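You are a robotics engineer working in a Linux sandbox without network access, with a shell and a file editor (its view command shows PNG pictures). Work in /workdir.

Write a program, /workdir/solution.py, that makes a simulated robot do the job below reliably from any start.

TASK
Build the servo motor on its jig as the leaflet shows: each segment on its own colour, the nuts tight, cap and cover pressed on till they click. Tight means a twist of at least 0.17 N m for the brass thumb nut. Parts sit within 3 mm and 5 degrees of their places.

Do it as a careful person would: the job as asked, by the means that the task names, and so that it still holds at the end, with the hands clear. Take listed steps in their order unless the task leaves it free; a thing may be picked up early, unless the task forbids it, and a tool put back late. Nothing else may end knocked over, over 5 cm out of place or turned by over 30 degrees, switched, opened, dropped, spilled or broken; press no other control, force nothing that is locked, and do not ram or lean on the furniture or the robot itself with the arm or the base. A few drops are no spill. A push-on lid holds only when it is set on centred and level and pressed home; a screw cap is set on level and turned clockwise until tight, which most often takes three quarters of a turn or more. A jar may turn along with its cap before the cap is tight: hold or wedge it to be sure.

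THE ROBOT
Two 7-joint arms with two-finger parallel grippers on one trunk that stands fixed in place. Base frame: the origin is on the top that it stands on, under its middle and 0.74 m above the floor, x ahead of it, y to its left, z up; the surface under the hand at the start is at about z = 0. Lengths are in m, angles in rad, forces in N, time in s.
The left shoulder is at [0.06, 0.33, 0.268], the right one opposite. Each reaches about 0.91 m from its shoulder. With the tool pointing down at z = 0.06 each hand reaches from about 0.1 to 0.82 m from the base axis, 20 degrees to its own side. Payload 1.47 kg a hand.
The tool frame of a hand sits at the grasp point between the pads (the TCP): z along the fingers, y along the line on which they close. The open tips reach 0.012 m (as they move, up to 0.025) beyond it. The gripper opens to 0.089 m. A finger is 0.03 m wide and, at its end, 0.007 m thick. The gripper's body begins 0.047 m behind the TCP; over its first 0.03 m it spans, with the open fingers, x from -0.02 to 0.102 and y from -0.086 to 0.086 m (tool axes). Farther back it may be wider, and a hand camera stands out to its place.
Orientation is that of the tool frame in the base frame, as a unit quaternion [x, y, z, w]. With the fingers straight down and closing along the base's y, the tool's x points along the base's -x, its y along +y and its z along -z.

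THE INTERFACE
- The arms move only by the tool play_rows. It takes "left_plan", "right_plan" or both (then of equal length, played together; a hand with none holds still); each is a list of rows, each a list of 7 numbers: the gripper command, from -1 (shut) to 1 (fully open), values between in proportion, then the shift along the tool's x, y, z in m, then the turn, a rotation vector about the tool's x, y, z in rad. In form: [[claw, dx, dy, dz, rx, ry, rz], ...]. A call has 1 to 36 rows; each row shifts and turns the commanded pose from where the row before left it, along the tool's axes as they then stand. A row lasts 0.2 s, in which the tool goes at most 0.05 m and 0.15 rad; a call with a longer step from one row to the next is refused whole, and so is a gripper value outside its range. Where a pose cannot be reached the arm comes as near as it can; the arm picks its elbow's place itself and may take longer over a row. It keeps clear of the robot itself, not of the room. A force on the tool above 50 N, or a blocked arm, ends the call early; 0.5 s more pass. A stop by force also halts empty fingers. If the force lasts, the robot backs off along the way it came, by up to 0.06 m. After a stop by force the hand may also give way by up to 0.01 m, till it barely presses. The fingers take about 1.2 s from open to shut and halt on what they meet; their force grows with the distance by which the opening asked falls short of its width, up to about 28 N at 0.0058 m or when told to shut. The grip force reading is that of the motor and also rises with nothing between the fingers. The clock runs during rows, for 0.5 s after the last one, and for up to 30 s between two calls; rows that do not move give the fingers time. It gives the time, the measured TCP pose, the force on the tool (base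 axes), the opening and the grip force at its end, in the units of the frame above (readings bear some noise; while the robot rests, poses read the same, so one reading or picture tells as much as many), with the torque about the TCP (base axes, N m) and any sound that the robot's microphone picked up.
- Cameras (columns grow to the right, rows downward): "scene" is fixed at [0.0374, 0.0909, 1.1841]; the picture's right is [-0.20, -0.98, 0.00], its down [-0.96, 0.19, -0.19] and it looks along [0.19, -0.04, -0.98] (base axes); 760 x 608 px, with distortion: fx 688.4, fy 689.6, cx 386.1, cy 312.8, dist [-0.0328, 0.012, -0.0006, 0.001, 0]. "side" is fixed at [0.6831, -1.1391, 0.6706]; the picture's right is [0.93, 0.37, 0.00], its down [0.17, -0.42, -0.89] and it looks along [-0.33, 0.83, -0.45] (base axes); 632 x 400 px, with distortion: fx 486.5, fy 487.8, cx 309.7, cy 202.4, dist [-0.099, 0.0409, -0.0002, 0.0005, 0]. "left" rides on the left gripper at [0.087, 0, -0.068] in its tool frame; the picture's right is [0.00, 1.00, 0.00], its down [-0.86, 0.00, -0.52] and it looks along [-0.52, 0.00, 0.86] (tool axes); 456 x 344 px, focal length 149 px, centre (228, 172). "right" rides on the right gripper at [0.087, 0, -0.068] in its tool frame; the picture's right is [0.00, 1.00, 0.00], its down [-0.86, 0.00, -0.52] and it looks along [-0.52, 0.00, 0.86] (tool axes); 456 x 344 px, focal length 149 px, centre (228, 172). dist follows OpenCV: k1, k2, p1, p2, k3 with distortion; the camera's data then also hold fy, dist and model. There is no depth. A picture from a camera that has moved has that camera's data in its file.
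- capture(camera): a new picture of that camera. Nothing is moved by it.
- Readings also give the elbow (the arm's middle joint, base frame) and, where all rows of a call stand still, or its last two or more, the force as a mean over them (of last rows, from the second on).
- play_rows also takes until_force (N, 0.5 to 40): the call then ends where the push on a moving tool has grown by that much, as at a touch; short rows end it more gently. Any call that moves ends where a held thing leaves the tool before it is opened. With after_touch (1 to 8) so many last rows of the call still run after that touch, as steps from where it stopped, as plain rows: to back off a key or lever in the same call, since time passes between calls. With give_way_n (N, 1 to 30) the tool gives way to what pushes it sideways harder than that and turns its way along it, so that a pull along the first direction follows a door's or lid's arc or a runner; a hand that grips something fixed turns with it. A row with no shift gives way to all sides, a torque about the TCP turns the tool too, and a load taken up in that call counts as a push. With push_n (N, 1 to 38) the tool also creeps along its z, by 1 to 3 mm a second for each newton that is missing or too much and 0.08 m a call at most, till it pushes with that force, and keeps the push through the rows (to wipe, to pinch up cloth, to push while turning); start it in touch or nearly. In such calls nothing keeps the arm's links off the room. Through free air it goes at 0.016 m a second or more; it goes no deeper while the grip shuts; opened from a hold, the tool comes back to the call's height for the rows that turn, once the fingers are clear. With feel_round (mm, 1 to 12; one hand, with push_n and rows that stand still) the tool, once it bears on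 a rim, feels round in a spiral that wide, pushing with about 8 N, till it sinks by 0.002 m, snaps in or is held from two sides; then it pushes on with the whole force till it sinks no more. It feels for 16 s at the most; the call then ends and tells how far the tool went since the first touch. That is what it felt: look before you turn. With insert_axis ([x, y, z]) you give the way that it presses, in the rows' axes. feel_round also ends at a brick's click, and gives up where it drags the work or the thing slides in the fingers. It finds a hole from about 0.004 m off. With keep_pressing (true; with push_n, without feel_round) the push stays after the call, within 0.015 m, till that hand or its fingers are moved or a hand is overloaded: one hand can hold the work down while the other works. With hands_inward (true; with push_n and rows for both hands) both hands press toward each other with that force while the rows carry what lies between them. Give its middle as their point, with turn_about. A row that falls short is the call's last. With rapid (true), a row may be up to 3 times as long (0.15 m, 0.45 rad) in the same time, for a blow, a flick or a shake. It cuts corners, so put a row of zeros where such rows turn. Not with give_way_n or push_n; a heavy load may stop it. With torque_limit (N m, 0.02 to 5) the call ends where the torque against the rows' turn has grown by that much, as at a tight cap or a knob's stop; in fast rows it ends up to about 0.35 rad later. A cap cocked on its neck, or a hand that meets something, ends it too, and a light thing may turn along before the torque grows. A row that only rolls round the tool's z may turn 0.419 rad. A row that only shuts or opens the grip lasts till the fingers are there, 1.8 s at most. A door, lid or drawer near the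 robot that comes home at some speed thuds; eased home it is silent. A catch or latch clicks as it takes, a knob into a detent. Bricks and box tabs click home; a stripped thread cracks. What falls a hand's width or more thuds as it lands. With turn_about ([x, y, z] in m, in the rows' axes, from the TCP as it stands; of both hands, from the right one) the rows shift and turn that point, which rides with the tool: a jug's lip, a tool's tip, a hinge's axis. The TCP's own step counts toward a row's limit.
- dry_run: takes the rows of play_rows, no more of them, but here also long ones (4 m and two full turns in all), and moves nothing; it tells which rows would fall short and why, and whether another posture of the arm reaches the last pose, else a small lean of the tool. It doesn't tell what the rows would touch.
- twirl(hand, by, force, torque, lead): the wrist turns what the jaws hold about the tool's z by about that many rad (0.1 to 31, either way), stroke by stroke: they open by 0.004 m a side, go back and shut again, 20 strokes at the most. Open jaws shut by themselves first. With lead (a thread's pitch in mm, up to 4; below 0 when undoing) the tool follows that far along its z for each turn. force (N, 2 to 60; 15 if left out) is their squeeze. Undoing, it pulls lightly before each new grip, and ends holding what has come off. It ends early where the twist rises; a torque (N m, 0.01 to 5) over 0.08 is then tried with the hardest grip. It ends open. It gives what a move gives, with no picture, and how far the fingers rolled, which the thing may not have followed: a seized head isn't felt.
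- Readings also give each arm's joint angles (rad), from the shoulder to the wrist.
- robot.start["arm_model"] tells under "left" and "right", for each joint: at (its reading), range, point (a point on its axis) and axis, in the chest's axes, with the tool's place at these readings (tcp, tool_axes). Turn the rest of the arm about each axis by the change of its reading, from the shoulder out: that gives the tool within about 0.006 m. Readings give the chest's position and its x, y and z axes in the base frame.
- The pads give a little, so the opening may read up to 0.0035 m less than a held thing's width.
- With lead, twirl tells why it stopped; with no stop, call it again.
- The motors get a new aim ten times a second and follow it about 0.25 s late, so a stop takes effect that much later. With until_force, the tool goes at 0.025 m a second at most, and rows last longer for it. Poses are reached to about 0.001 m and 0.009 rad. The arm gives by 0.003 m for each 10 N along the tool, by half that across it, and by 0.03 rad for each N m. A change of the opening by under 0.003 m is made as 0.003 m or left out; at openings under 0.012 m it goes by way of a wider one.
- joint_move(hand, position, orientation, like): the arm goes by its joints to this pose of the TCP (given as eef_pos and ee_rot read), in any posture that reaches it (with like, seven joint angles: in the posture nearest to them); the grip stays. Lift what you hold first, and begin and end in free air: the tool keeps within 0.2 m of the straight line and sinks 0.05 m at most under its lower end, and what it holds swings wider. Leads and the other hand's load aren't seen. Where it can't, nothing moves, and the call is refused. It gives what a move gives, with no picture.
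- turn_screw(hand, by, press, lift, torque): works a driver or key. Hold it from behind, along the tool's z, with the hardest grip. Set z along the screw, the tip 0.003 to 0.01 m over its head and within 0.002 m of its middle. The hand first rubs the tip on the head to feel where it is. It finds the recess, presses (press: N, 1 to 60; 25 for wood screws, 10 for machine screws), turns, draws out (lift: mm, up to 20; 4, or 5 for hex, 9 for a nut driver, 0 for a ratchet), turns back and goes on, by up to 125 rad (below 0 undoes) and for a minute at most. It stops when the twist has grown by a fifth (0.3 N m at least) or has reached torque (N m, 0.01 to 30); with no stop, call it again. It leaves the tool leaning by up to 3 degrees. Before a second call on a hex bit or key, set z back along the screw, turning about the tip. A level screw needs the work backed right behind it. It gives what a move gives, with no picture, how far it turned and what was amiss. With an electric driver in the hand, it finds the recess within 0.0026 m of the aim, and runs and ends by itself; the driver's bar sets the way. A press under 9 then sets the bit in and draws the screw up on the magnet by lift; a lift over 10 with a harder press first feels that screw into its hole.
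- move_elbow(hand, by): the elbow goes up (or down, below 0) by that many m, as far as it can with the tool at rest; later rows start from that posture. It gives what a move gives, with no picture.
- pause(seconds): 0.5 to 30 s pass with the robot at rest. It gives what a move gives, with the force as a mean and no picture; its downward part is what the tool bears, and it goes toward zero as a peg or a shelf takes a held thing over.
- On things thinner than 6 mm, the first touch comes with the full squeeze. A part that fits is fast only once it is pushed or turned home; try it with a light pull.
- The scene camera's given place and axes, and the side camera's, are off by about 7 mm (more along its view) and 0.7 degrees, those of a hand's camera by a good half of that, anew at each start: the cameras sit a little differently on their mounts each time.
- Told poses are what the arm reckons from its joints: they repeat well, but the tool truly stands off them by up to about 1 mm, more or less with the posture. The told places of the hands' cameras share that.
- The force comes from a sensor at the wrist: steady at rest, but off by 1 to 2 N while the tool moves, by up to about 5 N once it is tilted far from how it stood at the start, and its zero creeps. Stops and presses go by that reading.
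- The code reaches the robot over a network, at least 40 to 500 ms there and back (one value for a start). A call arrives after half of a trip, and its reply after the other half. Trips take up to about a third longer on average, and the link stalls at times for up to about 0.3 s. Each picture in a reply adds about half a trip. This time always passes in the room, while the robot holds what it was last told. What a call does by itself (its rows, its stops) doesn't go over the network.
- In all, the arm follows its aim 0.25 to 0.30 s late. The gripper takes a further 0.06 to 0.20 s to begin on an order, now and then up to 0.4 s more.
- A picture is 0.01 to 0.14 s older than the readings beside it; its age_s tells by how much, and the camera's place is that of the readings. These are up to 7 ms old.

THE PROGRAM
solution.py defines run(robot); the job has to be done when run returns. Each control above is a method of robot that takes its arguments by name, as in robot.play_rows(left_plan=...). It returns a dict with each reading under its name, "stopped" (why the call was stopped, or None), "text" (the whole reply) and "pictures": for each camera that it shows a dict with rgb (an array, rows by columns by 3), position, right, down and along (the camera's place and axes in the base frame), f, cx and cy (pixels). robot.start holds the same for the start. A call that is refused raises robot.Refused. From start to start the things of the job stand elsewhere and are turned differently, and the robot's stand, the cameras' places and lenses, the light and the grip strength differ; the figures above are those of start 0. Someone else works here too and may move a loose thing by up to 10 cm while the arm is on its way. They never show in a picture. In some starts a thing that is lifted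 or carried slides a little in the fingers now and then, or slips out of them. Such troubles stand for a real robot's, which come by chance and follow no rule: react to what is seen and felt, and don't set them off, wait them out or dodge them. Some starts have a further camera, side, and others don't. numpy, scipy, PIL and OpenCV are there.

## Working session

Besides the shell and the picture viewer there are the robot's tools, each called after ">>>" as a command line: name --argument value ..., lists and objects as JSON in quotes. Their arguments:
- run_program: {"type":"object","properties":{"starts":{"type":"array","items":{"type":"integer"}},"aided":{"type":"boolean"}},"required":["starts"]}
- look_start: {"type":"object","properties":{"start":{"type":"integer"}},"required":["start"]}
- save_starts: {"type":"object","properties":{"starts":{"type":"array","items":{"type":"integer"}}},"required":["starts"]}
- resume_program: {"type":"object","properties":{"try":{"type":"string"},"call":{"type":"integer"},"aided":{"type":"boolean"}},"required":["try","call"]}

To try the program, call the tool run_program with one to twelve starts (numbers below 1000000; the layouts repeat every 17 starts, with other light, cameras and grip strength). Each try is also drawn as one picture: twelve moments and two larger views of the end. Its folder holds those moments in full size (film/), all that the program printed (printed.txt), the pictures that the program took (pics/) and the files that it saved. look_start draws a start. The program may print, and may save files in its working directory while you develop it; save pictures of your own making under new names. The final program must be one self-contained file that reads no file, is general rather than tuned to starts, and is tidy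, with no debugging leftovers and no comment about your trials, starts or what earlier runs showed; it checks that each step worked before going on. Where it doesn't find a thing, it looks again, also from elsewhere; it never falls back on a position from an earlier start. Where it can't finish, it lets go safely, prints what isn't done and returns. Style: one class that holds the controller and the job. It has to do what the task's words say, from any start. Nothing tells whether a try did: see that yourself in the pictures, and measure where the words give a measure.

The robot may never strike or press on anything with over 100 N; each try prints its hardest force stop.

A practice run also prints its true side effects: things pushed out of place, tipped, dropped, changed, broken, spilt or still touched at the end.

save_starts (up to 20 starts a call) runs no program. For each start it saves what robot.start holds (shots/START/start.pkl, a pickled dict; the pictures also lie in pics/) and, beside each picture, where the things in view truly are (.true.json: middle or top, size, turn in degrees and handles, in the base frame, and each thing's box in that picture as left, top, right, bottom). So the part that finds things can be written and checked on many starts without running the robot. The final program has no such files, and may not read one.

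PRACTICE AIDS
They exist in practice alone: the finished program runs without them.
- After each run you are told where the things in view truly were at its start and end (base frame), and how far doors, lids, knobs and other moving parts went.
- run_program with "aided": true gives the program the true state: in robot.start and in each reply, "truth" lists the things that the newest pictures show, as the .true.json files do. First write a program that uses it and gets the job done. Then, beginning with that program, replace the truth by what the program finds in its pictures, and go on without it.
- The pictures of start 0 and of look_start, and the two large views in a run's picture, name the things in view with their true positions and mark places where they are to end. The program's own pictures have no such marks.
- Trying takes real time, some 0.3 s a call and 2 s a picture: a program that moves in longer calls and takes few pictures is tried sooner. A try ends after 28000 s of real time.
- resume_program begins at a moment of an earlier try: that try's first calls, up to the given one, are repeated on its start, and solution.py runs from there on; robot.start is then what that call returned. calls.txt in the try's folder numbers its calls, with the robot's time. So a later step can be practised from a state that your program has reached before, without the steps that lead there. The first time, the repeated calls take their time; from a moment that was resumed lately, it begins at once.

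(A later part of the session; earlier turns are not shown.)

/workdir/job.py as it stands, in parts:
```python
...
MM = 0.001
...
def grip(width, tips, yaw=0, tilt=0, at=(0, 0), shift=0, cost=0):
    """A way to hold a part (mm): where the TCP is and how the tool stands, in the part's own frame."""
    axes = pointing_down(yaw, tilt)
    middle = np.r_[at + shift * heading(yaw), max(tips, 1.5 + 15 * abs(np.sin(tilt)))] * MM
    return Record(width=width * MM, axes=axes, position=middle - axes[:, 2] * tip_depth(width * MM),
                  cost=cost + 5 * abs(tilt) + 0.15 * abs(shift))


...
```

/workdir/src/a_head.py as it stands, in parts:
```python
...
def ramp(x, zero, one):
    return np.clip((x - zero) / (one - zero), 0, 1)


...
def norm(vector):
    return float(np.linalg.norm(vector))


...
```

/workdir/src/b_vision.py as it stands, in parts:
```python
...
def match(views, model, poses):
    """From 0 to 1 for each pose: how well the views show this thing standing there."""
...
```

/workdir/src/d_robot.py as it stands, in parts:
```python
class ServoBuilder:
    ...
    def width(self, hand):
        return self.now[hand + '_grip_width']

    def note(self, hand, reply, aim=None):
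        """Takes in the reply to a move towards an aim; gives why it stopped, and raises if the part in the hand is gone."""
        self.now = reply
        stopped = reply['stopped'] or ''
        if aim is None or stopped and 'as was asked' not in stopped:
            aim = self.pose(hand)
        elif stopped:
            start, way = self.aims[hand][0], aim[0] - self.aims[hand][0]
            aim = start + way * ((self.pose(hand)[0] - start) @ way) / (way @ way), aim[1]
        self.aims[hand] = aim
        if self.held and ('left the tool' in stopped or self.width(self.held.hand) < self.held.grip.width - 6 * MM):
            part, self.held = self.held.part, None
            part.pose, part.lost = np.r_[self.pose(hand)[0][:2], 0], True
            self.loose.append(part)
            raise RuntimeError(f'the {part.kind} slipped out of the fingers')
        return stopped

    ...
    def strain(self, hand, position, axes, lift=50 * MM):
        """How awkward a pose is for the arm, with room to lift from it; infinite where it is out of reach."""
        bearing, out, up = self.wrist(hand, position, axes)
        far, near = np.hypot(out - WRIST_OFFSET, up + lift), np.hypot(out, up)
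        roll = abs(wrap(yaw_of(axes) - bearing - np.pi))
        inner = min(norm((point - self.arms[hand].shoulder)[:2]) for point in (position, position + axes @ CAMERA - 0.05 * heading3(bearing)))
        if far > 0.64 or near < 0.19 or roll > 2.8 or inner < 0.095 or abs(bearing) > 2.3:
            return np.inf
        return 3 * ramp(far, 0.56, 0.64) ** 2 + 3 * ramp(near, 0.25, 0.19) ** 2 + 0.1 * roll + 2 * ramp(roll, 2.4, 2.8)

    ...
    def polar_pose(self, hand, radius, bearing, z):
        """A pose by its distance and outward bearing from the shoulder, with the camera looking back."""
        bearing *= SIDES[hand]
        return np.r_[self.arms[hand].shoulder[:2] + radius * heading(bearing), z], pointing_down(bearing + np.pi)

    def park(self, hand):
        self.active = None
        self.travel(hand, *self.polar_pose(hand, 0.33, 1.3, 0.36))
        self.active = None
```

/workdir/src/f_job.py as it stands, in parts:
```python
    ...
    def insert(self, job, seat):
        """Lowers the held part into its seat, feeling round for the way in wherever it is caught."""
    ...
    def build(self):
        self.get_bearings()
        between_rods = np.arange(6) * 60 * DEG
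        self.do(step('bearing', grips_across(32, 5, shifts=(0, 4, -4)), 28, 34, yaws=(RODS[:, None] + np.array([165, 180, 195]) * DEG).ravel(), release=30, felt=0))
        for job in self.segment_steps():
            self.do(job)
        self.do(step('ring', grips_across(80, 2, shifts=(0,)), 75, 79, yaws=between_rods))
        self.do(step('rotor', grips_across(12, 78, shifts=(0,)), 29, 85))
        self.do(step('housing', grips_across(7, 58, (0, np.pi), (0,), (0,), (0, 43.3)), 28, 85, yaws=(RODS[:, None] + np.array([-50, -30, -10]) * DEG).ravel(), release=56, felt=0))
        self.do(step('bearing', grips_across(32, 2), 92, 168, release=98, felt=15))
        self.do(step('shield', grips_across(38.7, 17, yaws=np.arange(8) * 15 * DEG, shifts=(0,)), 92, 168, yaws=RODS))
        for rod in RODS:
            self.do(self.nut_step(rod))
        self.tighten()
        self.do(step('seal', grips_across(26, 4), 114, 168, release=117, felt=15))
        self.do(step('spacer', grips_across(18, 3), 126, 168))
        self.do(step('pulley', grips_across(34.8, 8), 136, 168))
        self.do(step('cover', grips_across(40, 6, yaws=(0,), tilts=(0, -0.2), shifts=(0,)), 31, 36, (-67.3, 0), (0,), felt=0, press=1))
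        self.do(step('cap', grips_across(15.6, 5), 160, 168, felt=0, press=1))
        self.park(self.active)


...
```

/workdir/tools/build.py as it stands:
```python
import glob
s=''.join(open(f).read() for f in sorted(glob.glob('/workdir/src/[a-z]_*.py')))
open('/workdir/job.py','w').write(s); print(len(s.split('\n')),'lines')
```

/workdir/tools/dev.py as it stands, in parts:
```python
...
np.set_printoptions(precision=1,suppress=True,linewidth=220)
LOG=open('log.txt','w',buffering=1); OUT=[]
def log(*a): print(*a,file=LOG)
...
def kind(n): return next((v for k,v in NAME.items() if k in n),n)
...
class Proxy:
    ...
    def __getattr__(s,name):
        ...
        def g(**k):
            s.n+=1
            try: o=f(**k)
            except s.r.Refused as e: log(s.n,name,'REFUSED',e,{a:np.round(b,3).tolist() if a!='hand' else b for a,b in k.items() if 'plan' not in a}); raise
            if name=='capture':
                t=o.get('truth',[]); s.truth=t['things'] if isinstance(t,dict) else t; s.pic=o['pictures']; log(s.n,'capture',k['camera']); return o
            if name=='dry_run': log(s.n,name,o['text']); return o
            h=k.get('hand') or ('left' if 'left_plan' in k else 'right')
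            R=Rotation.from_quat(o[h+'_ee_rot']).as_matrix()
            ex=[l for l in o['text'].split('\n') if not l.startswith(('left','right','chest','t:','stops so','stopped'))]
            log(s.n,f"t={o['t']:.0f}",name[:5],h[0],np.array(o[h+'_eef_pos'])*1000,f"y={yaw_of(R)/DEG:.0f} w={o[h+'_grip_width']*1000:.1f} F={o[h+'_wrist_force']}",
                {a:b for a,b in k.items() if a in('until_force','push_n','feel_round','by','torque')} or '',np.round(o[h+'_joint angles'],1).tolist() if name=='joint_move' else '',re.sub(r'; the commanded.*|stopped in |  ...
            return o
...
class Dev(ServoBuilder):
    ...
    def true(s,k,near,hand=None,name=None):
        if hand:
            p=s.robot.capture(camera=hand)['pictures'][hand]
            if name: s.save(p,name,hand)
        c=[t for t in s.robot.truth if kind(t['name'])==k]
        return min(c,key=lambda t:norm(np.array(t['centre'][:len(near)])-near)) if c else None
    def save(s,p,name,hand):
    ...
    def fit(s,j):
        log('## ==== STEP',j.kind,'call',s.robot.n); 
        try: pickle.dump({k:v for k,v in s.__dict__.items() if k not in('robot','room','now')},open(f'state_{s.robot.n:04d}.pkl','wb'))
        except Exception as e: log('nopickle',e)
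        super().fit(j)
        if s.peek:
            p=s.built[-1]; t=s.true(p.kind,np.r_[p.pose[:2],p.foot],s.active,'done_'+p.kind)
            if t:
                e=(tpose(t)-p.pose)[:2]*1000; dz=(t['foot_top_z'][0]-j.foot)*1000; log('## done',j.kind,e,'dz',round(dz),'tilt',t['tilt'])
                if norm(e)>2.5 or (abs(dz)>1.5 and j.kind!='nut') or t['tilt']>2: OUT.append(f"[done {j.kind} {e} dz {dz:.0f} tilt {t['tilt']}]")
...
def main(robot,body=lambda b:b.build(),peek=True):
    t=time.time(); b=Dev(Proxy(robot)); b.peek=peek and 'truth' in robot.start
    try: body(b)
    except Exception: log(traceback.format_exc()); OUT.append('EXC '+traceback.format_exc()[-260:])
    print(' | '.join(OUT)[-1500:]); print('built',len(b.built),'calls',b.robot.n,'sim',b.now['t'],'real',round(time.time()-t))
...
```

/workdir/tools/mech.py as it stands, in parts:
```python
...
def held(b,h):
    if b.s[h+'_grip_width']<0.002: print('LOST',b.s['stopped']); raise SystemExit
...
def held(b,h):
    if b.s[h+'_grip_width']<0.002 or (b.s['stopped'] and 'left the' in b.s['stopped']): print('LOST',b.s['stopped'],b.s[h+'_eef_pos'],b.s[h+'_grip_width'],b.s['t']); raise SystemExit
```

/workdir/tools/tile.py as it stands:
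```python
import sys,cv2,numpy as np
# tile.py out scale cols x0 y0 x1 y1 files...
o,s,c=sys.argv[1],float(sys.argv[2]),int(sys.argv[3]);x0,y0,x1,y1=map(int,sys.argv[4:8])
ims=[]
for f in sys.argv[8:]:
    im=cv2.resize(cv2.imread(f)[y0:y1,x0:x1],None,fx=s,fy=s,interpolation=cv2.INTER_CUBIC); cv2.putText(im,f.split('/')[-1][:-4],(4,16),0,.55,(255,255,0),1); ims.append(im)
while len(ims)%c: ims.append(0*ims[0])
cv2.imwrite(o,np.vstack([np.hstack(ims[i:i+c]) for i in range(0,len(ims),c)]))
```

View /workdir/runs/034_start1/film.png

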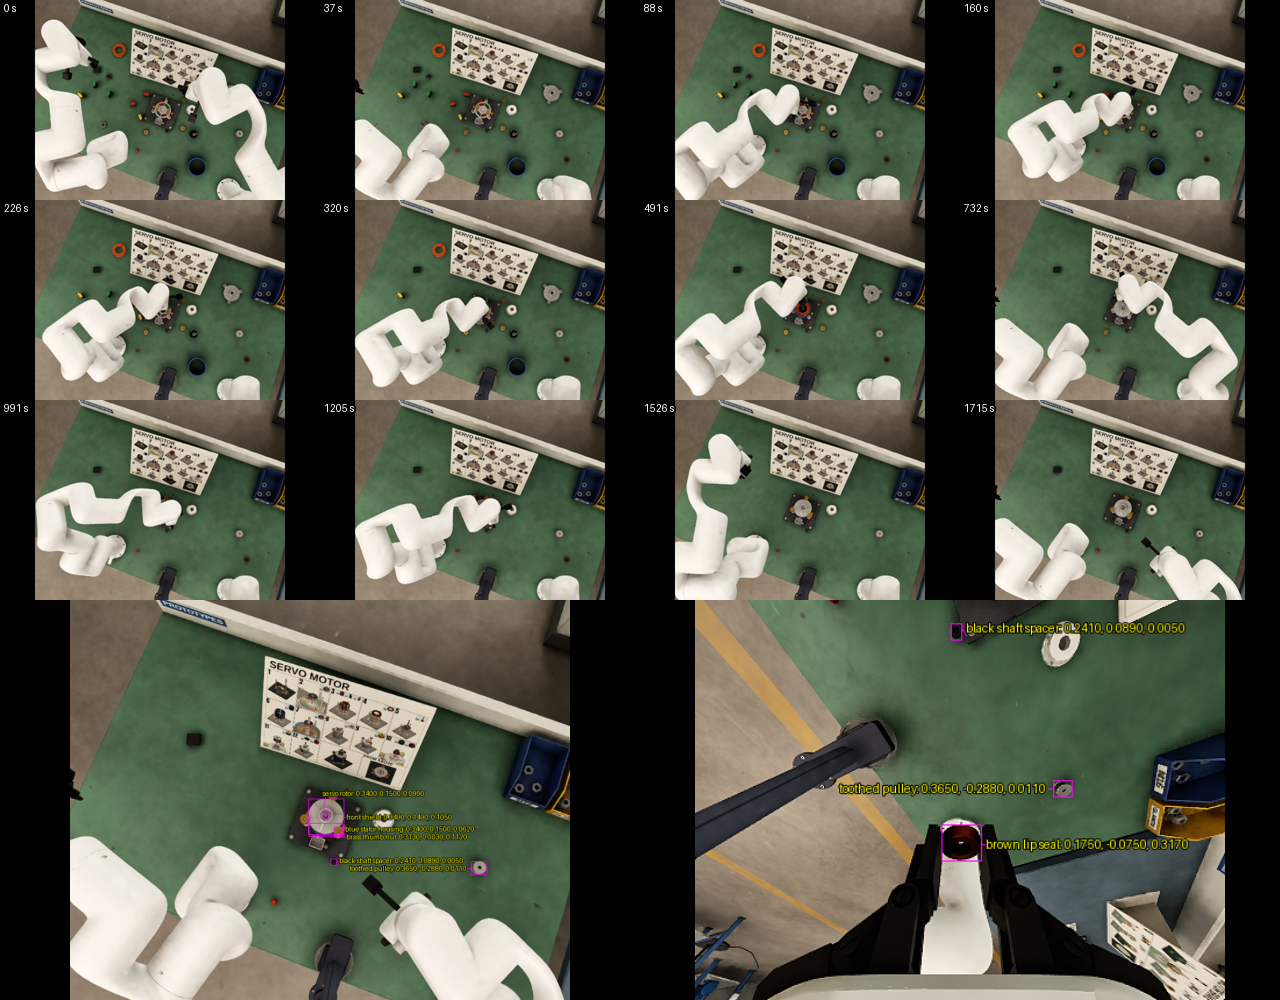

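```bash
cd /workdir && awk '$1+0>=390 && $1+0<=412' runs/034_start1/log.txt | cut -c1-200 | grep -v capture; echo ...; grep -n "twirl" runs/034_start1/log.txt | cut -c1-250; echo ...; awk '$1+0>=536 && $1+0<=552' runs/034_start1/log.txt | cut -c1-260| grep -v capture; grep -B1 -A2 "feel_round" runs/034_start1/log.txt | grep feel_round | cut -c1-260
```

```text
390 t=737 joint r [166.2 112.3 220.1] y=-105 w=36.1 F=[-0.2, 0.5, 0.0]  [1.2, -0.0, 0.2, 2.1, 0.0, 1.1, 0.0] 
391 t=739 play_ r [167.3 112.8  69.1] y=-105 w=36.1 F=[-0.3, 0.1, 0.3]   
393 t=740 play_ r [167.  112.5  69. ] y=-105 w=32.7 F=[-0.3, 0.0, 0.0]   
394 t=742 joint r [192.6 194.7  68.5] y=-105 w=32.7 F=[-0.2, 0.0, 0.0]  [1.3, 0.4, 0.0, 1.9, -0.0, 0.8, 0.0] 
395 t=742 play_ r [192.9 194.9  62. ] y=-105 w=32.7 F=[-0.3, 0.1, 0.2]   
396 t=745 play_ r [193.2 194.5  29. ] y=-105 w=32.7 F=[-0.3, 0.1, 0.1] {'until_force': 6}  
397 t=746 play_ r [192.8 194.7  30.2] y=-105 w=23.9 F=[-0.3, -0.1, 0.2]   
398 t=747 play_ r [193.  194.7  35.5] y=-105 w=23.9 F=[-0.2, 0.1, -0.7]   
399 t=748 play_ r [193.3 194.6  54.3] y=-105 w=23.9 F=[-0.1, 0.1, -0.7]   
401 t=749 play_ r [193.4 194.4 153.1] y=-105 w=23.9 F=[-0.4, 0.0, -0.4]   
402 t=751 joint r [183.6 -39.3 153.2] y=-105 w=23.9 F=[-0.3, 0.3, -0.4]  [1.2, -0.4, 0.0, 2.7, 0.0, 0.9, -0.1] 
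403 t=752 play_ r [183.1 -39.   49.5] y=-105 w=23.9 F=[-0.2, 0.1, -0.3]   
404 t=754 play_ r [183.3 -39.   36.5] y=-105 w=23.9 F=[-0.3, 0.2, -0.2] {'until_force': 6}  
406 t=756 play_ r [183.3 -38.8  30.3] y=-105 w=23.9 F=[-0.4, -0.1, 0.4] {'until_force': 3}  row 6: TOUCH
407 t=757 play_ r [183.3 -38.8  30.2] y=-105 w=30.0 F=[-0.1, 0.2, 0.1]   
408 t=758 play_ r [183.1 -38.8  36.3] y=-105 w=30.0 F=[0.5, 0.4, 0.1]   
409 t=759 play_ r [183.3 -38.9  62.4] y=-105 w=30.0 F=[-0.2, 0.2, -0.3]   
410 t=760 play_ r [183.2 -39.3  69. ] y=-105 w=30.0 F=[-0.4, -0.4, -0.1]   
411 t=761 joint r [ 139.4 -114.8   68.5] y=-120 w=30.0 F=[-0.3, 0.2, 0.1]  [1.2, -0.6, 0.0, 3.1, 0.0, 0.6, 0.2] 
...
471:384 t=683 twirl r [393.8 150.1 139.2] y=69 w=36.1 F=[-0.3, 0.0, 0.0] {'by': 28, 'torque': 0.07}   fingers rolled: 17.977 strokes: 7
472:385 t=732 twirl r [394.3 150.3 137.9] y=-146 w=36.1 F=[-0.1, 0.1, 0.0] {'by': 10.023, 'torque': 0.07}   fingers rolled: 10.018 strokes: 5
526:427 t=845 twirl r [312.7 197.  139.2] y=66 w=35.7 F=[-0.1, 0.0, -0.2] {'by': 28, 'torque': 0.07}   fingers rolled: 19.548 strokes: 7
527:428 t=883 twirl r [312.6 196.5 138.7] y=121 w=35.7 F=[-0.1, -0.1, -0.1] {'by': 8.452000000000002, 'torque': 0.07}   fingers rolled: 8.447 strokes: 4
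556:451 t=991 twirl l [312.6 103.2 138.6] y=-61 w=35.7 F=[0.3, 0.0, -0.2] {'by': 28, 'torque': 0.07}   fingers rolled: 18.151 strokes: 7
557:452 t=1041 twirl l [312.8 102.8 137.3] y=94 w=35.7 F=[0.0, -0.2, -0.3] {'by': 9.849, 'torque': 0.07}   fingers rolled: 9.844 strokes: 5
567:461 t=1096 twirl l [393.9 150.3 136. ] y=-169 w=35.7 F=[0.1, -0.3, 0.0] {'by': 25, 'torque': 0.07}  the twist at the wrist rose to the torque asked for fingers rolled: 9.826 strokes: 6
575:469 t=1146 twirl l [313.2 196.5 136.3] y=12 w=36.5 F=[-0.4, -0.3, -0.2] {'by': 25, 'torque': 0.07}  the twist at the wrist rose to the torque asked for fingers rolled: 9.023 strokes: 5
583:477 t=1205 twirl l [312.9 103.4 136.5] y=130 w=36.9 F=[0.1, -0.5, -0.2] {'by': 25, 'torque': 0.07}  the twist at the wrist rose to the torque asked for fingers rolled: 9.198 strokes: 6
591:485 t=1272 twirl l [394.4 149.7 133.3] y=162 w=35.7 F=[-0.5, -0.5, -0.1] {'by': 12, 'torque': 0.22}  the twist at the wrist rose to the torque asked for fingers rolled: 7.086 strokes: 7
599:493 t=1326 twirl l [313.2 196.4 134.5] y=111 w=35.7 F=[-0.4, -0.4, -0.6] {'by': 12, 'torque': 0.22}  the twist at the wrist rose to the torque asked for fingers rolled: 6.528 strokes: 6
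607:501 t=1372 twirl l [313.  103.6 134.5] y=-128 w=35.7 F=[-0.5, -1.2, -0.5] {'by': 12, 'torque': 0.22}  the twist at the wrist rose to the torque asked for fingers rolled: 3.543 strokes: 5
615:509 t=1393 twirl l [393.9 150.3 135.3] y=160 w=35.7 F=[-0.7, -1.2, -0.5] {'by': 6, 'torque': 0.22}  the twist at the wrist rose to the torque asked for fingers rolled: 0.017 strokes: 2
623:517 t=1427 twirl l [313.1 196.7 135.3] y=116 w=35.7 F=[-0.8, -0.9, -0.9] {'by': 6, 'torque': 0.22}  the twist at the wrist rose to the torque asked for fingers rolled: 3.368 strokes: 4
631:525 t=1449 twirl l [313.9 103.9 135.3] y=52 w=35.7 F=[-1.1, -1.4, -0.6] {'by': 6, 'torque': 0.22}  the twist at the wrist rose to the torque asked for fingers rolled: 0.262 strokes: 2
...
536 t=1469 joint r [ 251.3 -373.    65.3] y=165 w=35.7 F=[-0.4, -0.6, 0.5]  [-0.2, -0.5, -0.0, 3.0, -0.0, 0.8, 0.0] 
537 t=1470 play_ r [ 251.5 -373.    61.2] y=165 w=35.7 F=[-0.3, -0.7, 0.7]   
538 t=1472 play_ r [ 250.8 -372.9   28.4] y=165 w=35.7 F=[-0.2, -0.8, 0.6] {'until_force': 6}  
539 t=1473 play_ r [ 250.9 -372.9   28.5] y=165 w=25.1 F=[-0.3, -0.6, 1.0]   
540 t=1474 play_ r [ 250.9 -372.7   34.6] y=165 w=25.1 F=[-0.2, -0.6, 0.2]   
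541 t=1475 play_ r [ 251.  -372.8   52.8] y=165 w=25.1 F=[-0.5, -0.7, 0.5]   
543 t=1477 play_ r [ 250.4 -372.7  214.9] y=165 w=25.1 F=[-0.5, -0.6, 0.4]   
544 t=1478 joint r [ 406.8 -178.2  275.8] y=-157 w=25.1 F=[-0.3, -0.6, 0.3]  [0.4, -0.2, 0.0, 2.1, -0.0, 1.5, 0.0] 
545 t=1481 joint r [342.4 152.4 214.2] y=-120 w=25.1 F=[-0.6, -0.7, 0.6]  [1.0, 0.5, 0.0, 1.4, -0.0, 1.5, 0.0] 
546 t=1483 play_ r [341.7 154.3 200.7] y=-120 w=25.1 F=[-0.1, -0.8, 0.6] {'until_force': 6}  
548 t=1490 play_ r [341.9 154.2 147.8] y=-120 w=25.8 F=[-0.8, -1.9, 4.1] {'until_force': 4}  
549 t=1497 play_ r [341.1 154.1 146.5] y=-121 w=25.8 F=[-0.1, -1.1, 1.6] {'push_n': 6, 'feel_round': 3}  row 3: the held thing left the tool the right tool went since the first touch: [-0.0007, -0.0001, -0.0012]
550 t=1498 play_ r [340.8 153.8 152.4] y=-121 w=25.8 F=[0.1, -0.5, 0.5]   
551 t=1499 play_ r [340.8 154.  219. ] y=-121 w=25.8 F=[0.0, -0.4, 0.1]   
552 t=1501 play_ r [340.8 153.7 360. ] y=-121 w=25.8 F=[-0.3, -0.5, 0.0]   
88 t=150 play_ l [340.3 149.9  58.8] y=166 w=31.9 F=[-0.9, 0.3, 0.7] {'push_n': 6, 'feel_round': 3}  row 3: it sank and bears again, or is held from two sides the left tool went since the first touch: [-0.0003, -0.0002, 0.0001]
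118 t=195 play_ l [367.8 133.9  84.2] y=60 w=17.9 F=[-1.2, -0.1, 0.2] {'push_n': 6, 'feel_round': 3}  row 3: it sank and bears again, or is held from two sides the left tool went since the first touch: [-0.0001, -0.0002, -0.0052]
140 t=235 play_ l [362.8 170.7  84. ] y=119 w=17.9 F=[-0.4, 0.1, 0.3] {'push_n': 6, 'feel_round': 3}  row 3: it sank and bears again, or is held from two sides the left tool went since the first touch: [-0.0028, 0.0005, 0.0002]
191 t=320 play_ l [310.1 162.1  83.7] y=60 w=17.9 F=[-1.3, 0.7, -0.1] {'push_n': 6, 'feel_round': 3}  row 3: it sank and bears again, or is held from two sides the left tool went since the first touch: [-0.0003, -0.0003, -0.0056]
213 t=354 play_ l [314.4 129.1  84. ] y=121 w=17.9 F=[-0.8, 1.1, 1.0] {'push_n': 6, 'feel_round': 3}  row 3: it sank and bears again, or is held from two sides the left tool went since the first touch: [-0.0005, -0.0019, 0.0001]
360 t=591 play_ r [339.6 149.8 132.8] y=-120 w=38.8 F=[-0.4, 1.5, -1.5] {'push_n': 6, 'feel_round': 3}  row 3: it sank and bears again, or is held from two sides the right tool went since the first touch: [-0.0002, -0.0012, -0.0003]
549 t=1497 play_ r [341.1 154.1 146.5] y=-121 w=25.8 F=[-0.1, -1.1, 1.6] {'push_n': 6, 'feel_round': 3}  row 3: the held thing left the tool the right tool went since the first touch: [-0.0007, -0.0001, -0.0012]
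```

```bash
cd /workdir && cut -c1-200 runs/029_start0/printed.txt | head -50; ls runs/034_start1/ | grep -i seal; ls start0/pics shots/1/pics | head -30
```

```text
take [ 0.   0.1 -0. ] 0.0224 0.0224 [0.3, 0.4, 0.0]
down           t=446 p=[339.8   0.4 154. ] tipz=129.2 w=26.0 F=[0.  0.  0.6] T=[-0.06  0.02  0.  ] stopped in row 26 (right hand): the force on the tool changed by as much as was asked; the commanded 
    brown lip seal [0.34, 0.001, 0.13] 26.0 0 [0.125, 0.135]
    brown lip seal [0.34, 0.001, 0.126] 26.0 14 [0.118, 0.135]
take [ 0.  -0.4 -0.2] 0.0179 0.0179 [0.2, -0.3, 0.2]
down           t=473 p=[340.6  -0.2 153.8] tipz=128.8 w=17.9 F=[0.2 0.1 0.6] T=[-0.07  0.06  0.01] stopped in row 25 (right hand): the force on the tool changed by as much as was asked; the commanded 
    black shaft spacer [0.34, 0.001, 0.131] 157.0 0 [0.126, 0.136]
    black shaft spacer [0.34, 0.0, 0.131] 156.0 0 [0.126, 0.136]
take [ 0.7  0.4 -0.1] 0.0348 0.0348 [0.3, -0.3, 0.3]
down           t=500 p=[337.2  -6.  170.3] tipz=146.0 w=34.8 F=[-0.1  0.3  1.8] T=[-0.02 -0.03  0.  ] stopped in row 20 (right hand): the force on the tool changed by as much as was asked; the command
    toothed pulley [0.34, 0.0, 0.147] -80.0 2 [0.135, 0.159]
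    toothed pulley [0.34, 0.0, 0.147] -80.0 0 [0.136, 0.158]
{'name': 'red shaft cap', 'centre': [0.201, 0.193, 0.007], 'size': [0.016, 0.016, 0.014], 'yaw': -97.0, 'tilt': 0, 'foot_top_z': [0.0, 0.015]}
take [0.  0.2 0.2] 0.0156 0.0156 [0.4, 0.9, 0.0]
down           t=528 p=[340.4  -0.1 190.3] tipz=165.3 w=15.6 F=[0.  1.1 0.4] T=[-0.14  0.06  0.  ] stopped in row 14 (left hand): the force on the tool changed by as much as was asked; the commanded p
["stopped in row 14 (left hand): the force on the tool changed by as much as was asked; the commanded pose now lies on the row's line, as far along as the tool got"]
    red shaft cap [0.341, 0.0, 0.168] -95.0 0 [0.16, 0.175]
down           t=530 p=[340.1  -0.2 190.3] tipz=165.3 w=15.6 F=[0.1 1.  0.9] T=[-0.11  0.06  0.01] stopped in row 8 (left hand): the force on the tool changed by as much as was asked; the commanded po
["stopped in row 8 (left hand): the force on the tool changed by as much as was asked; the commanded pose now lies on the row's line, as far along as the tool got"]
    red shaft cap [0.34, 0.0, 0.168] -95.0 1 [0.16, 0.175]
down           t=533 p=[340.8  -0.8 188.9] tipz=163.9 w=15.6 F=[0.1 1.1 0.8] T=[-0.23  0.03  0.  ] stopped in row 14 (left hand): the force on the tool changed by as much as was asked; the commanded p
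['heard: snap', "stopped in row 14 (left hand): the force on the tool changed by as much as was asked; the commanded pose now lies on the row's line, as far along as the tool got"]
    red shaft cap [0.341, -0.001, 0.166] -95.0 1 [0.159, 0.174]
    red shaft cap [0.34, 0.0, 0.166] -95.0 0 [0.159, 0.174]
{'name': 'black terminal cover', 'centre': [0.446, 0.432, 0.007], 'size': [0.04, 0.034, 0.014], 'yaw': 27.0, 'tilt': 0, 'foot_top_z': [0.0, 0.014]}
0542_lifted_seal.json
0542_lifted_seal.png
0547_over_seal.json
0547_over_seal.png
shots/1/pics:
000_left.json
000_left.png
000_left.true.json
000_right.json
000_right.png
000_right.true.json
000_scene.json
000_scene.png
000_scene.true.json
000_side.json
000_side.png
000_side.true.json

start0/pics:
000_left.json
000_left.png
000_right.json
000_right.png
000_scene.json
000_scene.png
000_side.json
000_side.png
```

```bash
cd /workdir && ls runs/034_start1/*look.png | sed -n '27,60p' | xargs -n1 basename | tr '\n' ' '; python3 tools/tile.py /tmp/a.png 3 3 150 20 310 240 runs/034_start1/0547_over_seal.png runs/034_start1/0542_lifted_seal.png runs/034_start1/053[0-9]_look.png runs/034_start1/034[0-9]_look.png runs/034_start1/*done_shield.png runs/034_start1/04*done_nut.png
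```

```text
0073_look.png 0103_look.png 0126_look.png 0153_look.png 0177_look.png 0199_look.png 0222_look.png 0243_look.png 0264_look.png 0285_look.png 0313_look.png 0345_look.png 0369_look.png 0392_look.png 0412_look.png 0438_look.png 0534_look.png 0558_look.png 0561_look.png 0563_look.png 0567_look.png 0569_look.png 0571_look.png 0573_look.png 0575_look.png 0577_look.png 0579_look.png 0581_look.png 0588_look.png 0590_look.png 0592_look.png 0594_look.png 0596_look.png 0598_look.png 
```

View /tmp/a.png

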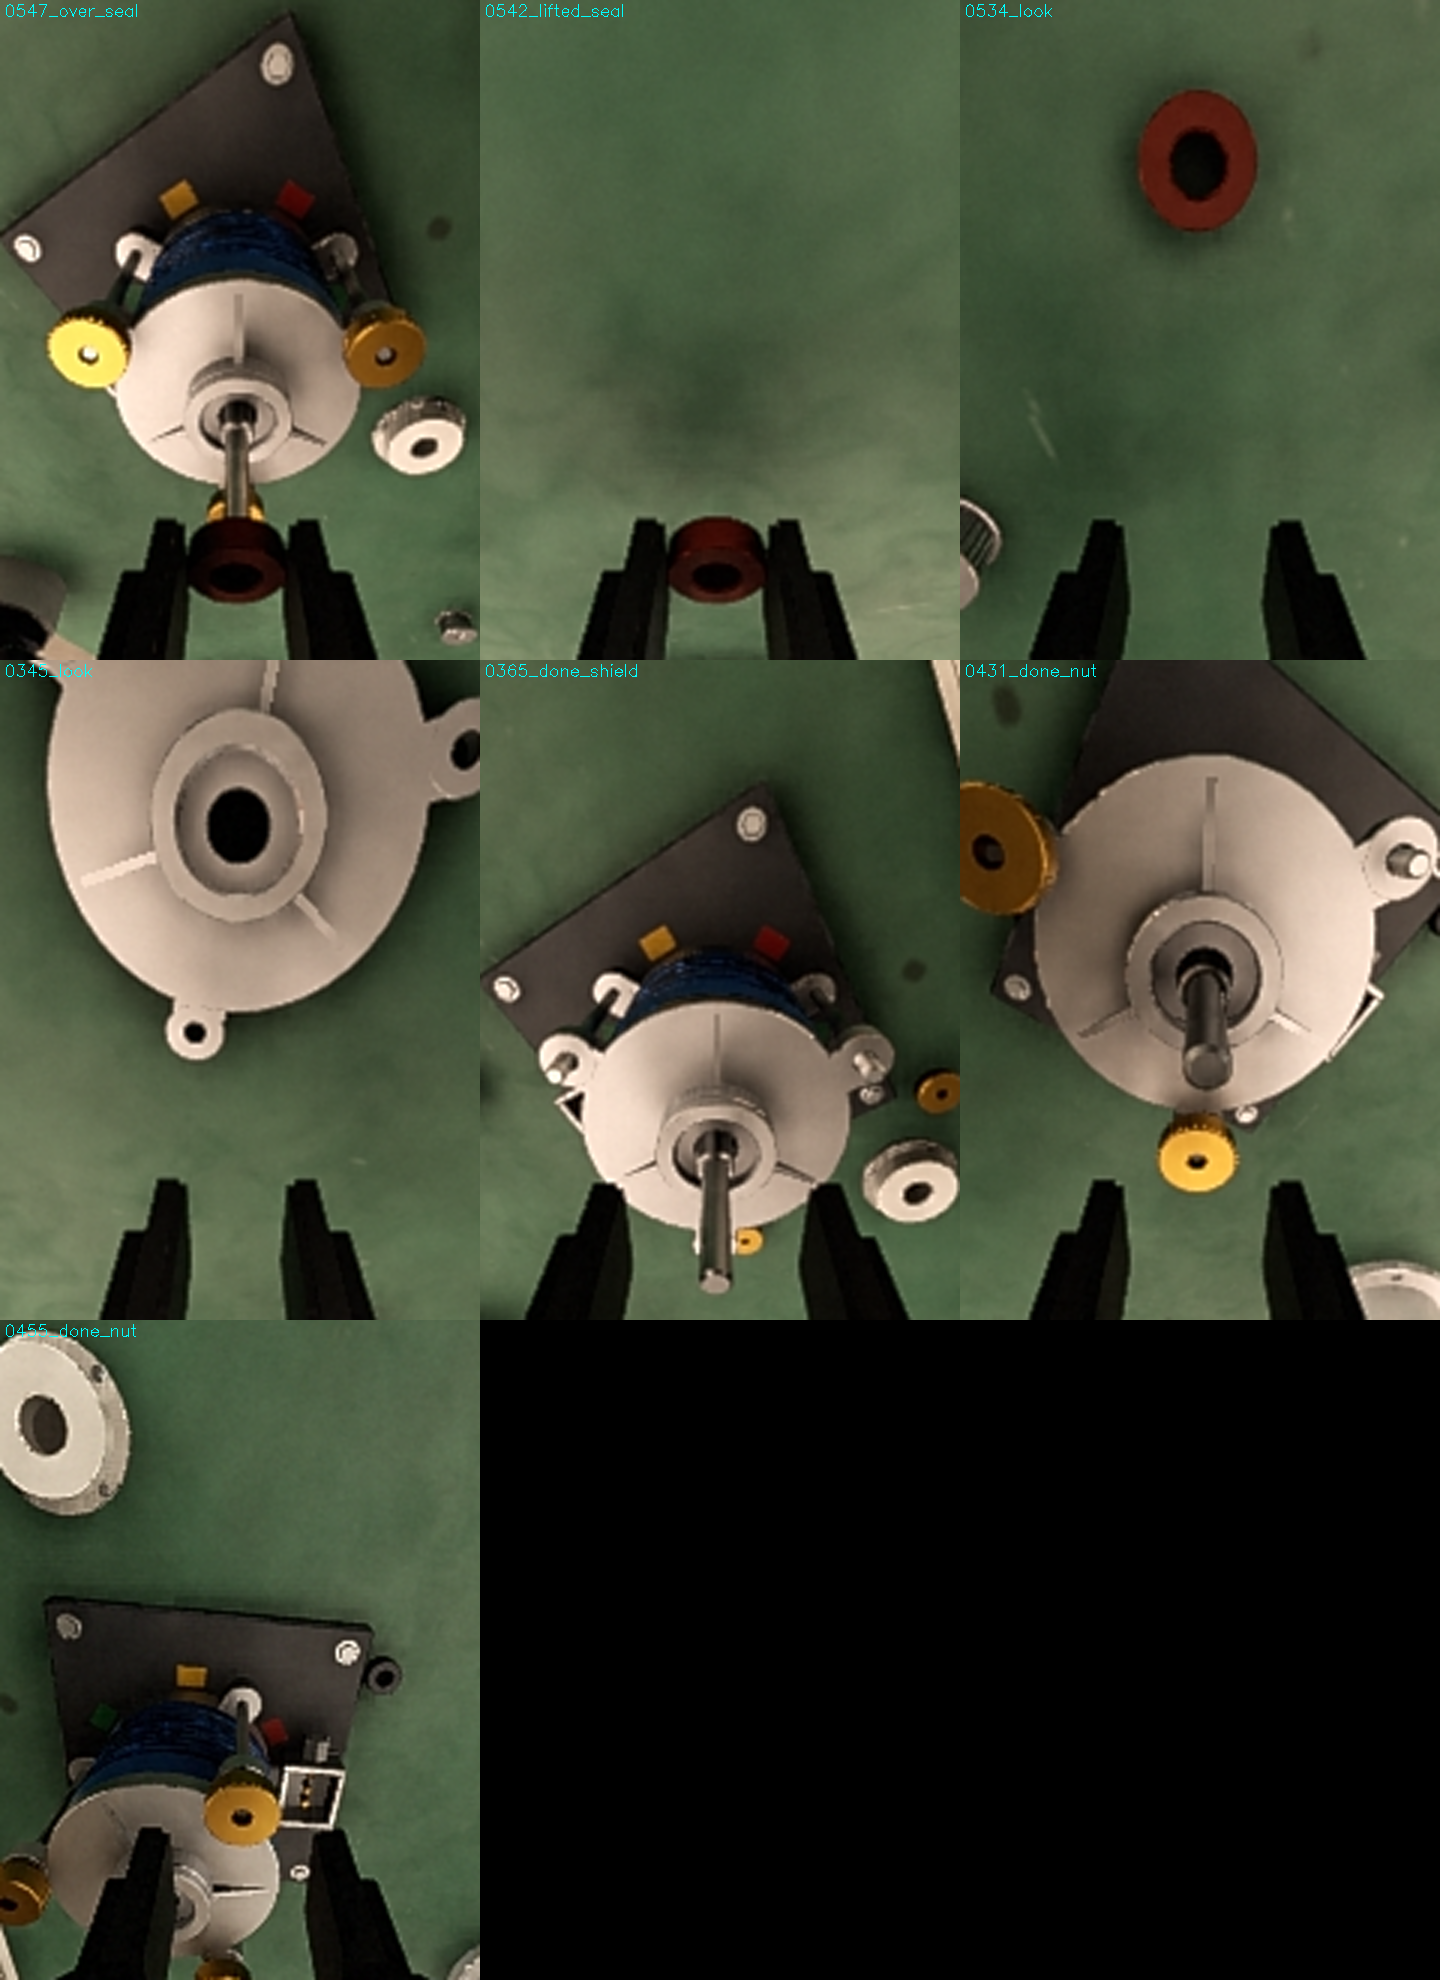

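```bash
cd /workdir && python3 - <<'E'
p='src/d_robot.py'; s=open(p).read()
old=s[s.index("        if self.held and ('left the tool'"):s.index("            part, self.held = self.held.part, None")]
new='''        if self.held and 'left the tool' in stopped:
            self.now = self.robot.pause(seconds=1)
        if self.held and self.width(hand) < max(self.opening[hand] + 0.4 * MM, self.held.grip.width - 5 * MM):
'''
s=s.replace(old,new)
s=s.replace("self.polar_pose(hand, 0.33, 1.3, 0.36)","self.polar_pose(hand, 0.47, 1.1, 0.36)")
s=s.replace('''        if far > 0.64 or near < 0.19 or roll > 2.8 or inner < 0.095 or abs(bearing) > 2.3:
            return np.inf
        return 3 * ramp(far, 0.56, 0.64) ** 2 + 3 * ramp(near, 0.25, 0.19) ** 2 + 0.1 * roll + 2 * ramp(roll, 2.4, 2.8)''','''        across = norm(position[:2] - self.arms[hand].shoulder[:2] * (1, -1))
        if far > 0.64 or near < 0.19 or roll > 2.8 or inner < 0.095 or abs(bearing) > 2.3 or across < 0.17:
            return np.inf
        limits = ramp(far, 0.56, 0.64), ramp(near, 0.25, 0.19), ramp(across, 0.27, 0.17)
        return 3 * np.sum(np.square(limits)) + 0.1 * roll + 2 * ramp(roll, 2.4, 2.8)''')
open(p,'w').write(s)
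p='tools/dev.py'; s=open(p).read()
s=s.replace("if not l.startswith(('left','right','chest','t:','stops so','stopped'))]","if not l.startswith(('left_','right_','chest','t:','stops so','stopped','left joints','right joints'))]")
s=s.replace("        c=[t for t in s.robot.truth if kind(t['name'])==k]\n","        c=[t for t in s.robot.truth if kind(t['name'])==k and (k!='nut' or norm(np.array(t['centre'][:2])-near[:2])<.03)]\n")
s=s.replace("if name=='joint_move' else ''","if name=='joint_move' else '',f'[{time.time()-T0:.0f}]'").replace("LOG=open(","T0=time.time(); LOG=open(")
open(p,'w').write(s)
p='src/f_job.py'; s=open(p).read()
s=s.replace("114, 168, release=117, felt=15))","114, 168, release=120.5, felt=15))")
open(p,'w').write(s)
E
python3 tools/build.py
cat > solution.py <<'E'
import sys; sys.path.insert(0,'/workdir/tools'); import dev
from dev import *
def body(b):
    do=b.do; n=[0]
    def skip(j):
        if j.kind in('nut','ring') or 'segment' in j.kind: return
        do(j)
    b.do=skip; b.tighten=lambda:None; b.segment_steps=lambda:[]
    b.build()
def run(robot): dev.main(robot,body)
E
sed -i "s/if k not in('robot','room','now')/if k not in('robot','room','now') and not callable(v)/" tools/dev.py
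```

```text
1123 lines
```

>>> run_program --starts '[2,3]' --aided true

```text
start 2: the program ran to its end; ended at 941 s after 426 calls; force stops 0; side effects: none; picture: runs/035_start2/film.png
truly, at the start (base frame, m): motor bearing middle [0.484, 0.38, 0.005], turned -80.0 degrees; motor bearing middle [0.327, 0.025, 0.005], turned 163.0 degrees; yellow stator segment middle [0.315, 0.113, 0.026], turned -75.0 degrees; green stator segment middle [0.434, 0.155, 0.026], turned 58.0 degrees; red stator segment middle [0.456, 0.043, 0.026], turned -122.0 degrees; yellow stator segment middle [0.385, 0.006, 0.026], turned 121.0 degrees; green stator segment middle [0.402, 0.329, 0.026], turned -2.0 degrees; red stator segment middle [0.157, 0.081, 0.026], turned 82.0 degrees; orange bus ring middle [0.615, 0.305, 0.005], turned 141.0 degrees; blue stator housing middle [0.397, -0.437, 0.034], turned 170.0 degrees; servo rotor middle [0.295, -0.313, 0.07], turned -175.0 degrees; front shield middle [0.436, -0.573, 0.014], turned 89.0 degrees; brown lip seal middle [0.305, -0.5, 0.005], turned -7.0 degrees; black shaft spacer middle [0.229, -0.229, 0.005], turned 91.0 degrees; toothed pulley middle [0.221, -0.381, 0.011], turned -20.0 degrees; brass thumb nut middle [0.154, -0.161, 0.007], turned 178.0 degrees
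truly, at the end (base frame, m): motor bearing middle [0.34, -0.1, 0.033], turned -96.0 degrees; motor bearing middle [0.34, -0.1, 0.097], turned 117.0 degrees; yellow stator segment middle [0.315, 0.113, 0.026], turned -75.0 degrees; green stator segment middle [0.434, 0.155, 0.026], turned 58.0 degrees; red stator segment middle [0.456, 0.043, 0.026], turned -122.0 degrees; yellow stator segment middle [0.385, 0.006, 0.026], turned 121.0 degrees; green stator segment middle [0.402, 0.329, 0.026], turned -2.0 degrees; red stator segment middle [0.157, 0.081, 0.026], turned 82.0 degrees; orange bus ring middle [0.615, 0.305, 0.005], turned 141.0 degrees; blue stator housing middle [0.34, -0.1, 0.062], turned -131.0 degrees; servo rotor middle [0.34, -0.1, 0.099], turned -123.0 degrees; front shield middle [0.341, -0.109, 0.106], turned -178.0 degrees; brown lip seal middle [0.341, -0.1, 0.119], turned -16.0 degrees; black shaft spacer middle [0.34, -0.1, 0.131], turned 126.0 degrees; toothed pulley middle [0.341, -0.1, 0.147], turned 63.0 degrees; brass thumb nut middle [0.154, -0.161, 0.007], turned 178.0 degrees
felt bearing 0.3 | felt housing -1.3 | [done housing [ 3.8 -8.1] dz -3 tilt 7] | felt bearing 0.3 | [over shield [-3.5  0.2  2.7] tilt 0] | caught shield 115.6 | caught shield 103.9 | caught shield 94.9 | [lifted seal [ 0.4 -0.2  2.2] tilt 0] | [over seal [ 0.9 -0.   2.7] tilt 0] | caught seal 126.0 | felt seal 4.7 | pressed False 0.4 | caught cover 36.0 | caught cover 34.6 | caught cover 34.6 | caught cover 34.6 | cover: the cover does not go into its place | [put down cover] | caught cover 46.2 | caught cover 45.6 | caught cover 45.7 | caught cover 45.5 | cover: the cover does not go into its place | [put down cover] | caught cover 99.6 | caught cover 59.5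 | caught cover 42.3 | caught cover 36.4 | cover: the cover does not go into its place | [put down cover] | caught cover 45.9 | caught cover 45.2 | caught cover 45.1 | caught cover 45.1 | cover: the cover does not go into its place | [put down cover] | EXC ^^^^^^^^^^^^^^^^^^^^^^^^^^^^^^^^^^^^^^^^^^^^^^^^^^^^
  File "solution.py", line 7, in skip
    do(j)
    ~~^^^
  File "/workdir/job.py", line 1082, in do
    raise RuntimeError(f'the {job.kind} could not be fitted')
RuntimeError: the cover could not be fitted

built 8 calls 426 sim 941.4 real 1757

start 3: the program ran to its end; ended at 959 s after 412 calls; force stops 0; side effects: none; picture: runs/035_start3/film.png
truly, at the start (base frame, m): motor bearing middle [0.431, 0.144, 0.005], turned 0.0 degrees; motor bearing middle [0.163, 0.236, 0.005], turned -167.0 degrees; yellow stator segment middle [0.325, -0.006, 0.026], turned 120.0 degrees; green stator segment middle [0.079, 0.139, 0.026], turned 47.0 degrees; red stator segment middle [0.626, 0.297, 0.026], turned -114.0 degrees; yellow stator segment middle [0.137, -0.096, 0.026], turned -169.0 degrees; green stator segment middle [0.287, 0.052, 0.026], turned -25.0 degrees; red stator segment middle [0.434, -0.004, 0.026], turned -159.0 degrees; orange bus ring middle [0.317, 0.163, 0.005], turned -6.0 degrees; blue stator housing middle [0.448, -0.464, 0.034], turned -68.0 degrees; servo rotor middle [0.3, -0.512, 0.07], turned 10.0 degrees; front shield middle [0.391, -0.624, 0.014], turned -24.0 degrees; brown lip seal middle [0.194, -0.125, 0.005], turned 18.0 degrees; black shaft spacer middle [0.323, -0.249, 0.005], turned 143.0 degrees; toothed pulley middle [0.24, -0.35, 0.011], turned 11.0 degrees; brass thumb nut middle [0.312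, -0.294, 0.007], turned -2.0 degrees
truly, at the end (base frame, m): motor bearing middle [0.34, -0.15, 0.033], turned 61.0 degrees; motor bearing middle [0.34, -0.15, 0.097], turned -80.0 degrees; yellow stator segment middle [0.325, -0.006, 0.026], turned 120.0 degrees; green stator segment middle [0.079, 0.139, 0.026], turned 47.0 degrees; red stator segment middle [0.626, 0.297, 0.026], turned -114.0 degrees; yellow stator segment middle [0.137, -0.096, 0.026], turned -169.0 degrees; green stator segment middle [0.287, 0.052, 0.026], turned -25.0 degrees; red stator segment middle [0.434, -0.004, 0.026], turned -159.0 degrees; orange bus ring middle [0.317, 0.163, 0.005], turned -6.0 degrees; blue stator housing middle [0.34, -0.15, 0.062], turned -32.0 degrees; servo rotor middle [0.34, -0.15, 0.099], turned 79.0 degrees; front shield middle [0.336, -0.142, 0.106], turned 30.0 degrees; brown lip seal middle [0.34, -0.15, 0.119], turned 68.0 degrees; toothed pulley middle [0.341, -0.15, 0.147], turned 117.0 degrees; brass thumb nut middle [0.312, -0.294, 0.007], turned -2.0 degrees; brass thumb nut middle [0.197, -0.649, 0.007], turned 115.0 degrees
caught bearing 33.7 | felt bearing -0.2 | felt housing -0.5 | felt bearing 0.1 | caught shield 111.6 | felt seal -0.3 | caught cover 45.8 | caught cover 44.8 | caught cover 45.3 | caught cover 44.6 | cover: the cover does not go into its place | [put down cover] | caught cover 46.5 | caught cover 45.1 | caught cover 44.6 | caught cover 40.3 | cover: the cover does not go into its place | [put down cover] | caught cover 46.5 | caught cover 45.7 | caught cover 45.2 | caught cover 35.3 | cover: the cover does not go into its place | [put down cover] | caught cover 46.3 | caught cover 46.0 | caught cover 45.7 | caught cover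 45.6 | cover: the cover does not go into its place | [put down cover] | EXC ^^^^^^^^^^^^^^^^^^^^^^^^^^^^^^^^^^^^^^^^^^^^^^^^^^^^
  File "solution.py", line 7, in skip
    do(j)
    ~~^^^
  File "/workdir/job.py", line 1082, in do
    raise RuntimeError(f'the {job.kind} could not be fitted')
RuntimeError: the cover could not be fitted

built 8 calls 412 sim 959.2 real 2070
```

```bash
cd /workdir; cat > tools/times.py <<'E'
import sys,re,collections
for d in sys.argv[1:]:
    T=collections.Counter(); S=collections.Counter(); N=collections.Counter(); last=0; ls=0; cap=0
    for l in open(d+'/log.txt'):
        if ' capture ' in l: cap+=1
        m=re.match(r'(\d+) t=(\d+) (\w+).*\[(\d+)\]',l)
        if m:
            k=m[3]+('+cap' if cap else ''); T[k]+=int(m[4])-last; S[k]+=int(m[2])-ls; N[k]+=1; last=int(m[4]); ls=int(m[2]); cap=0
    print(d,{k:(N[k],S[k],T[k]) for k in T})
E
python3 tools/times.py runs/035_*; nproc; uptime; for d in runs/035_start2 runs/035_start3; do grep "##" $d/log.txt | sed -n '/STEP seal/,$p' | cut -c1-130 | head -42; done
```

```text
runs/035_start2 {'play_': (216, 569, 1376), 'joint': (61, 147, 111), 'joint+cap': (28, 77, 70), 'play_+cap': (46, 147, 200), 'pause': (1, 1, 1)}
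runs/035_start3 {'play_': (203, 593, 1698), 'joint': (60, 142, 110), 'joint+cap': (28, 115, 120), 'play_+cap': (46, 107, 141), 'pause': (1, 2, 1)}
2
 23:10:04 up  4:29,  0 users,  load average: 0.01, 0.00, 0.00
## ==== STEP seal call 210
## inspect seal right shift [-1.2  1.5] err [0.3 1. ]  0
## take seal right cost 0.0 gripcost 0.0 seat [340.2 -99.9 225.7]
## lifted seal inhand err [ 0.4 -0.2  2.2] tilt 0
## over seal inhand err [ 0.9 -0.   2.7] tilt 0
## caught seal 126.0
## felt seal 4.7
## pressed False 0.4
## done seal [-0.2 -0.1] dz 0 tilt 0
## ==== STEP spacer call 241
## inspect spacer right shift [-3.  -0.7] err [-0.5 -0.7]  0
## take spacer right cost 1.1 gripcost 1.0 seat [340.2 -99.9 225.7]
## lifted spacer inhand err [-0.3  0.2 -0.3] tilt 0
## over spacer inhand err [ 0.3  0.6 -0.5] tilt 1
## done spacer [-0.2 -0.1] dz 0 tilt 0
## ==== STEP pulley call 262
## inspect pulley right shift [1.8 0.8] err [ 0.3 -1.2]  0
## take pulley right cost 1.6 gripcost 1.0 seat [340.2 -99.9 225.7]
## lifted pulley inhand err [-0.2  0.2  0.1] tilt 0
## over pulley inhand err [-0.7 -0.2 -0.1] tilt 0
## done pulley [-0.2 -0.1] dz 0 tilt 0
## ==== STEP cover call 282
## take cover left cost 2.4 gripcost 1.0 seat [ 272.4 -100.4    0.2]
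## caught cover 36.0
## caught cover 34.6
## caught cover 34.6
## caught cover 34.6
## cover: the cover does not go into its place
## ==== STEP cover call 321
## take cover left cost 0.2 gripcost 0.0 seat [ 272.4 -100.4    0.2]
## caught cover 46.2
## caught cover 45.6
## caught cover 45.7
## caught cover 45.5
## cover: the cover does not go into its place
## ==== STEP cover call 356
## take cover left cost 0.2 gripcost 0.0 seat [ 272.4 -100.4    0.2]
## caught cover 99.6
## caught cover 59.5
## caught cover 42.3
## caught cover 36.4
## cover: the cover does not go into its place
## ==== STEP seal call 207
## inspect seal right shift [-0.7 -0.7] err [-0.7 -0.2]  0
## take seal right cost 0.1 gripcost 0.0 seat [ 339.5 -150.1  209.5]
## lifted seal inhand err [ 0.   0.6 -0.3] tilt 0
## over seal inhand err [ 0.5 -0.1  0.4] tilt 0
## felt seal -0.3
## done seal [0.5 0.1] dz 0 tilt 0
## ==== STEP spacer call 234
## inspect spacer right shift [-0.6 -1.4] err [-0.1 -0.9]  0
## take spacer right cost 1.6 gripcost 0.8 seat [ 339.5 -150.1  209.5]
## lifted spacer inhand err [ 0.1 -0.4 -0.3] tilt 0
## over spacer inhand err [0.2 0.3 0.2] tilt 0
## done spacer [0.5 0.1] dz 0 tilt 0
## ==== STEP pulley call 255
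## inspect pulley right shift [3.1 0.3] err [-0.4 -0.2]  0
## take pulley right cost 1.2 gripcost 1.0 seat [ 339.5 -150.1  209.5]
## lifted pulley inhand err [ 0.5 -0.  -0.4] tilt 0
## over pulley inhand err [-0.4 -0.  -0.2] tilt 0
## done pulley [0.5 0.1] dz 0 tilt 0
## ==== STEP cover call 276
## take cover left cost 0.2 gripcost 0.0 seat [ 272.9 -150.5   -0.2]
## caught cover 45.8
## caught cover 44.8
## caught cover 45.3
## caught cover 44.6
## cover: the cover does not go into its place
## ==== STEP cover call 313
## take cover left cost 0.3 gripcost 0.0 seat [ 272.9 -150.5   -0.2]
## caught cover 46.5
## caught cover 45.1
## caught cover 44.6
## caught cover 40.3
## cover: the cover does not go into its place
## ==== STEP cover call 346
## take cover left cost 0.3 gripcost 0.0 seat [ 272.9 -150.5   -0.2]
## caught cover 46.5
## caught cover 45.7
## caught cover 45.2
## caught cover 35.3
## cover: the cover does not go into its place
## ==== STEP cover call 379
## take cover left cost 0.3 gripcost 0.0 seat [ 272.9 -150.5   -0.2]
```

```bash
cd /workdir && python3 tools/tile.py /tmp/a.png 3 4 150 20 310 240 $(ls runs/035_start2/*over_cover.png | sed -n '1p;3p;5p') $(ls runs/035_start3/*over_cover.png | sed -n '1p;3p') $(ls runs/035_start2/*lifted_cover.png | head -1) $(ls runs/035_start2/*look.png | tail -4 | head -2)
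```

```text
(no output)
```

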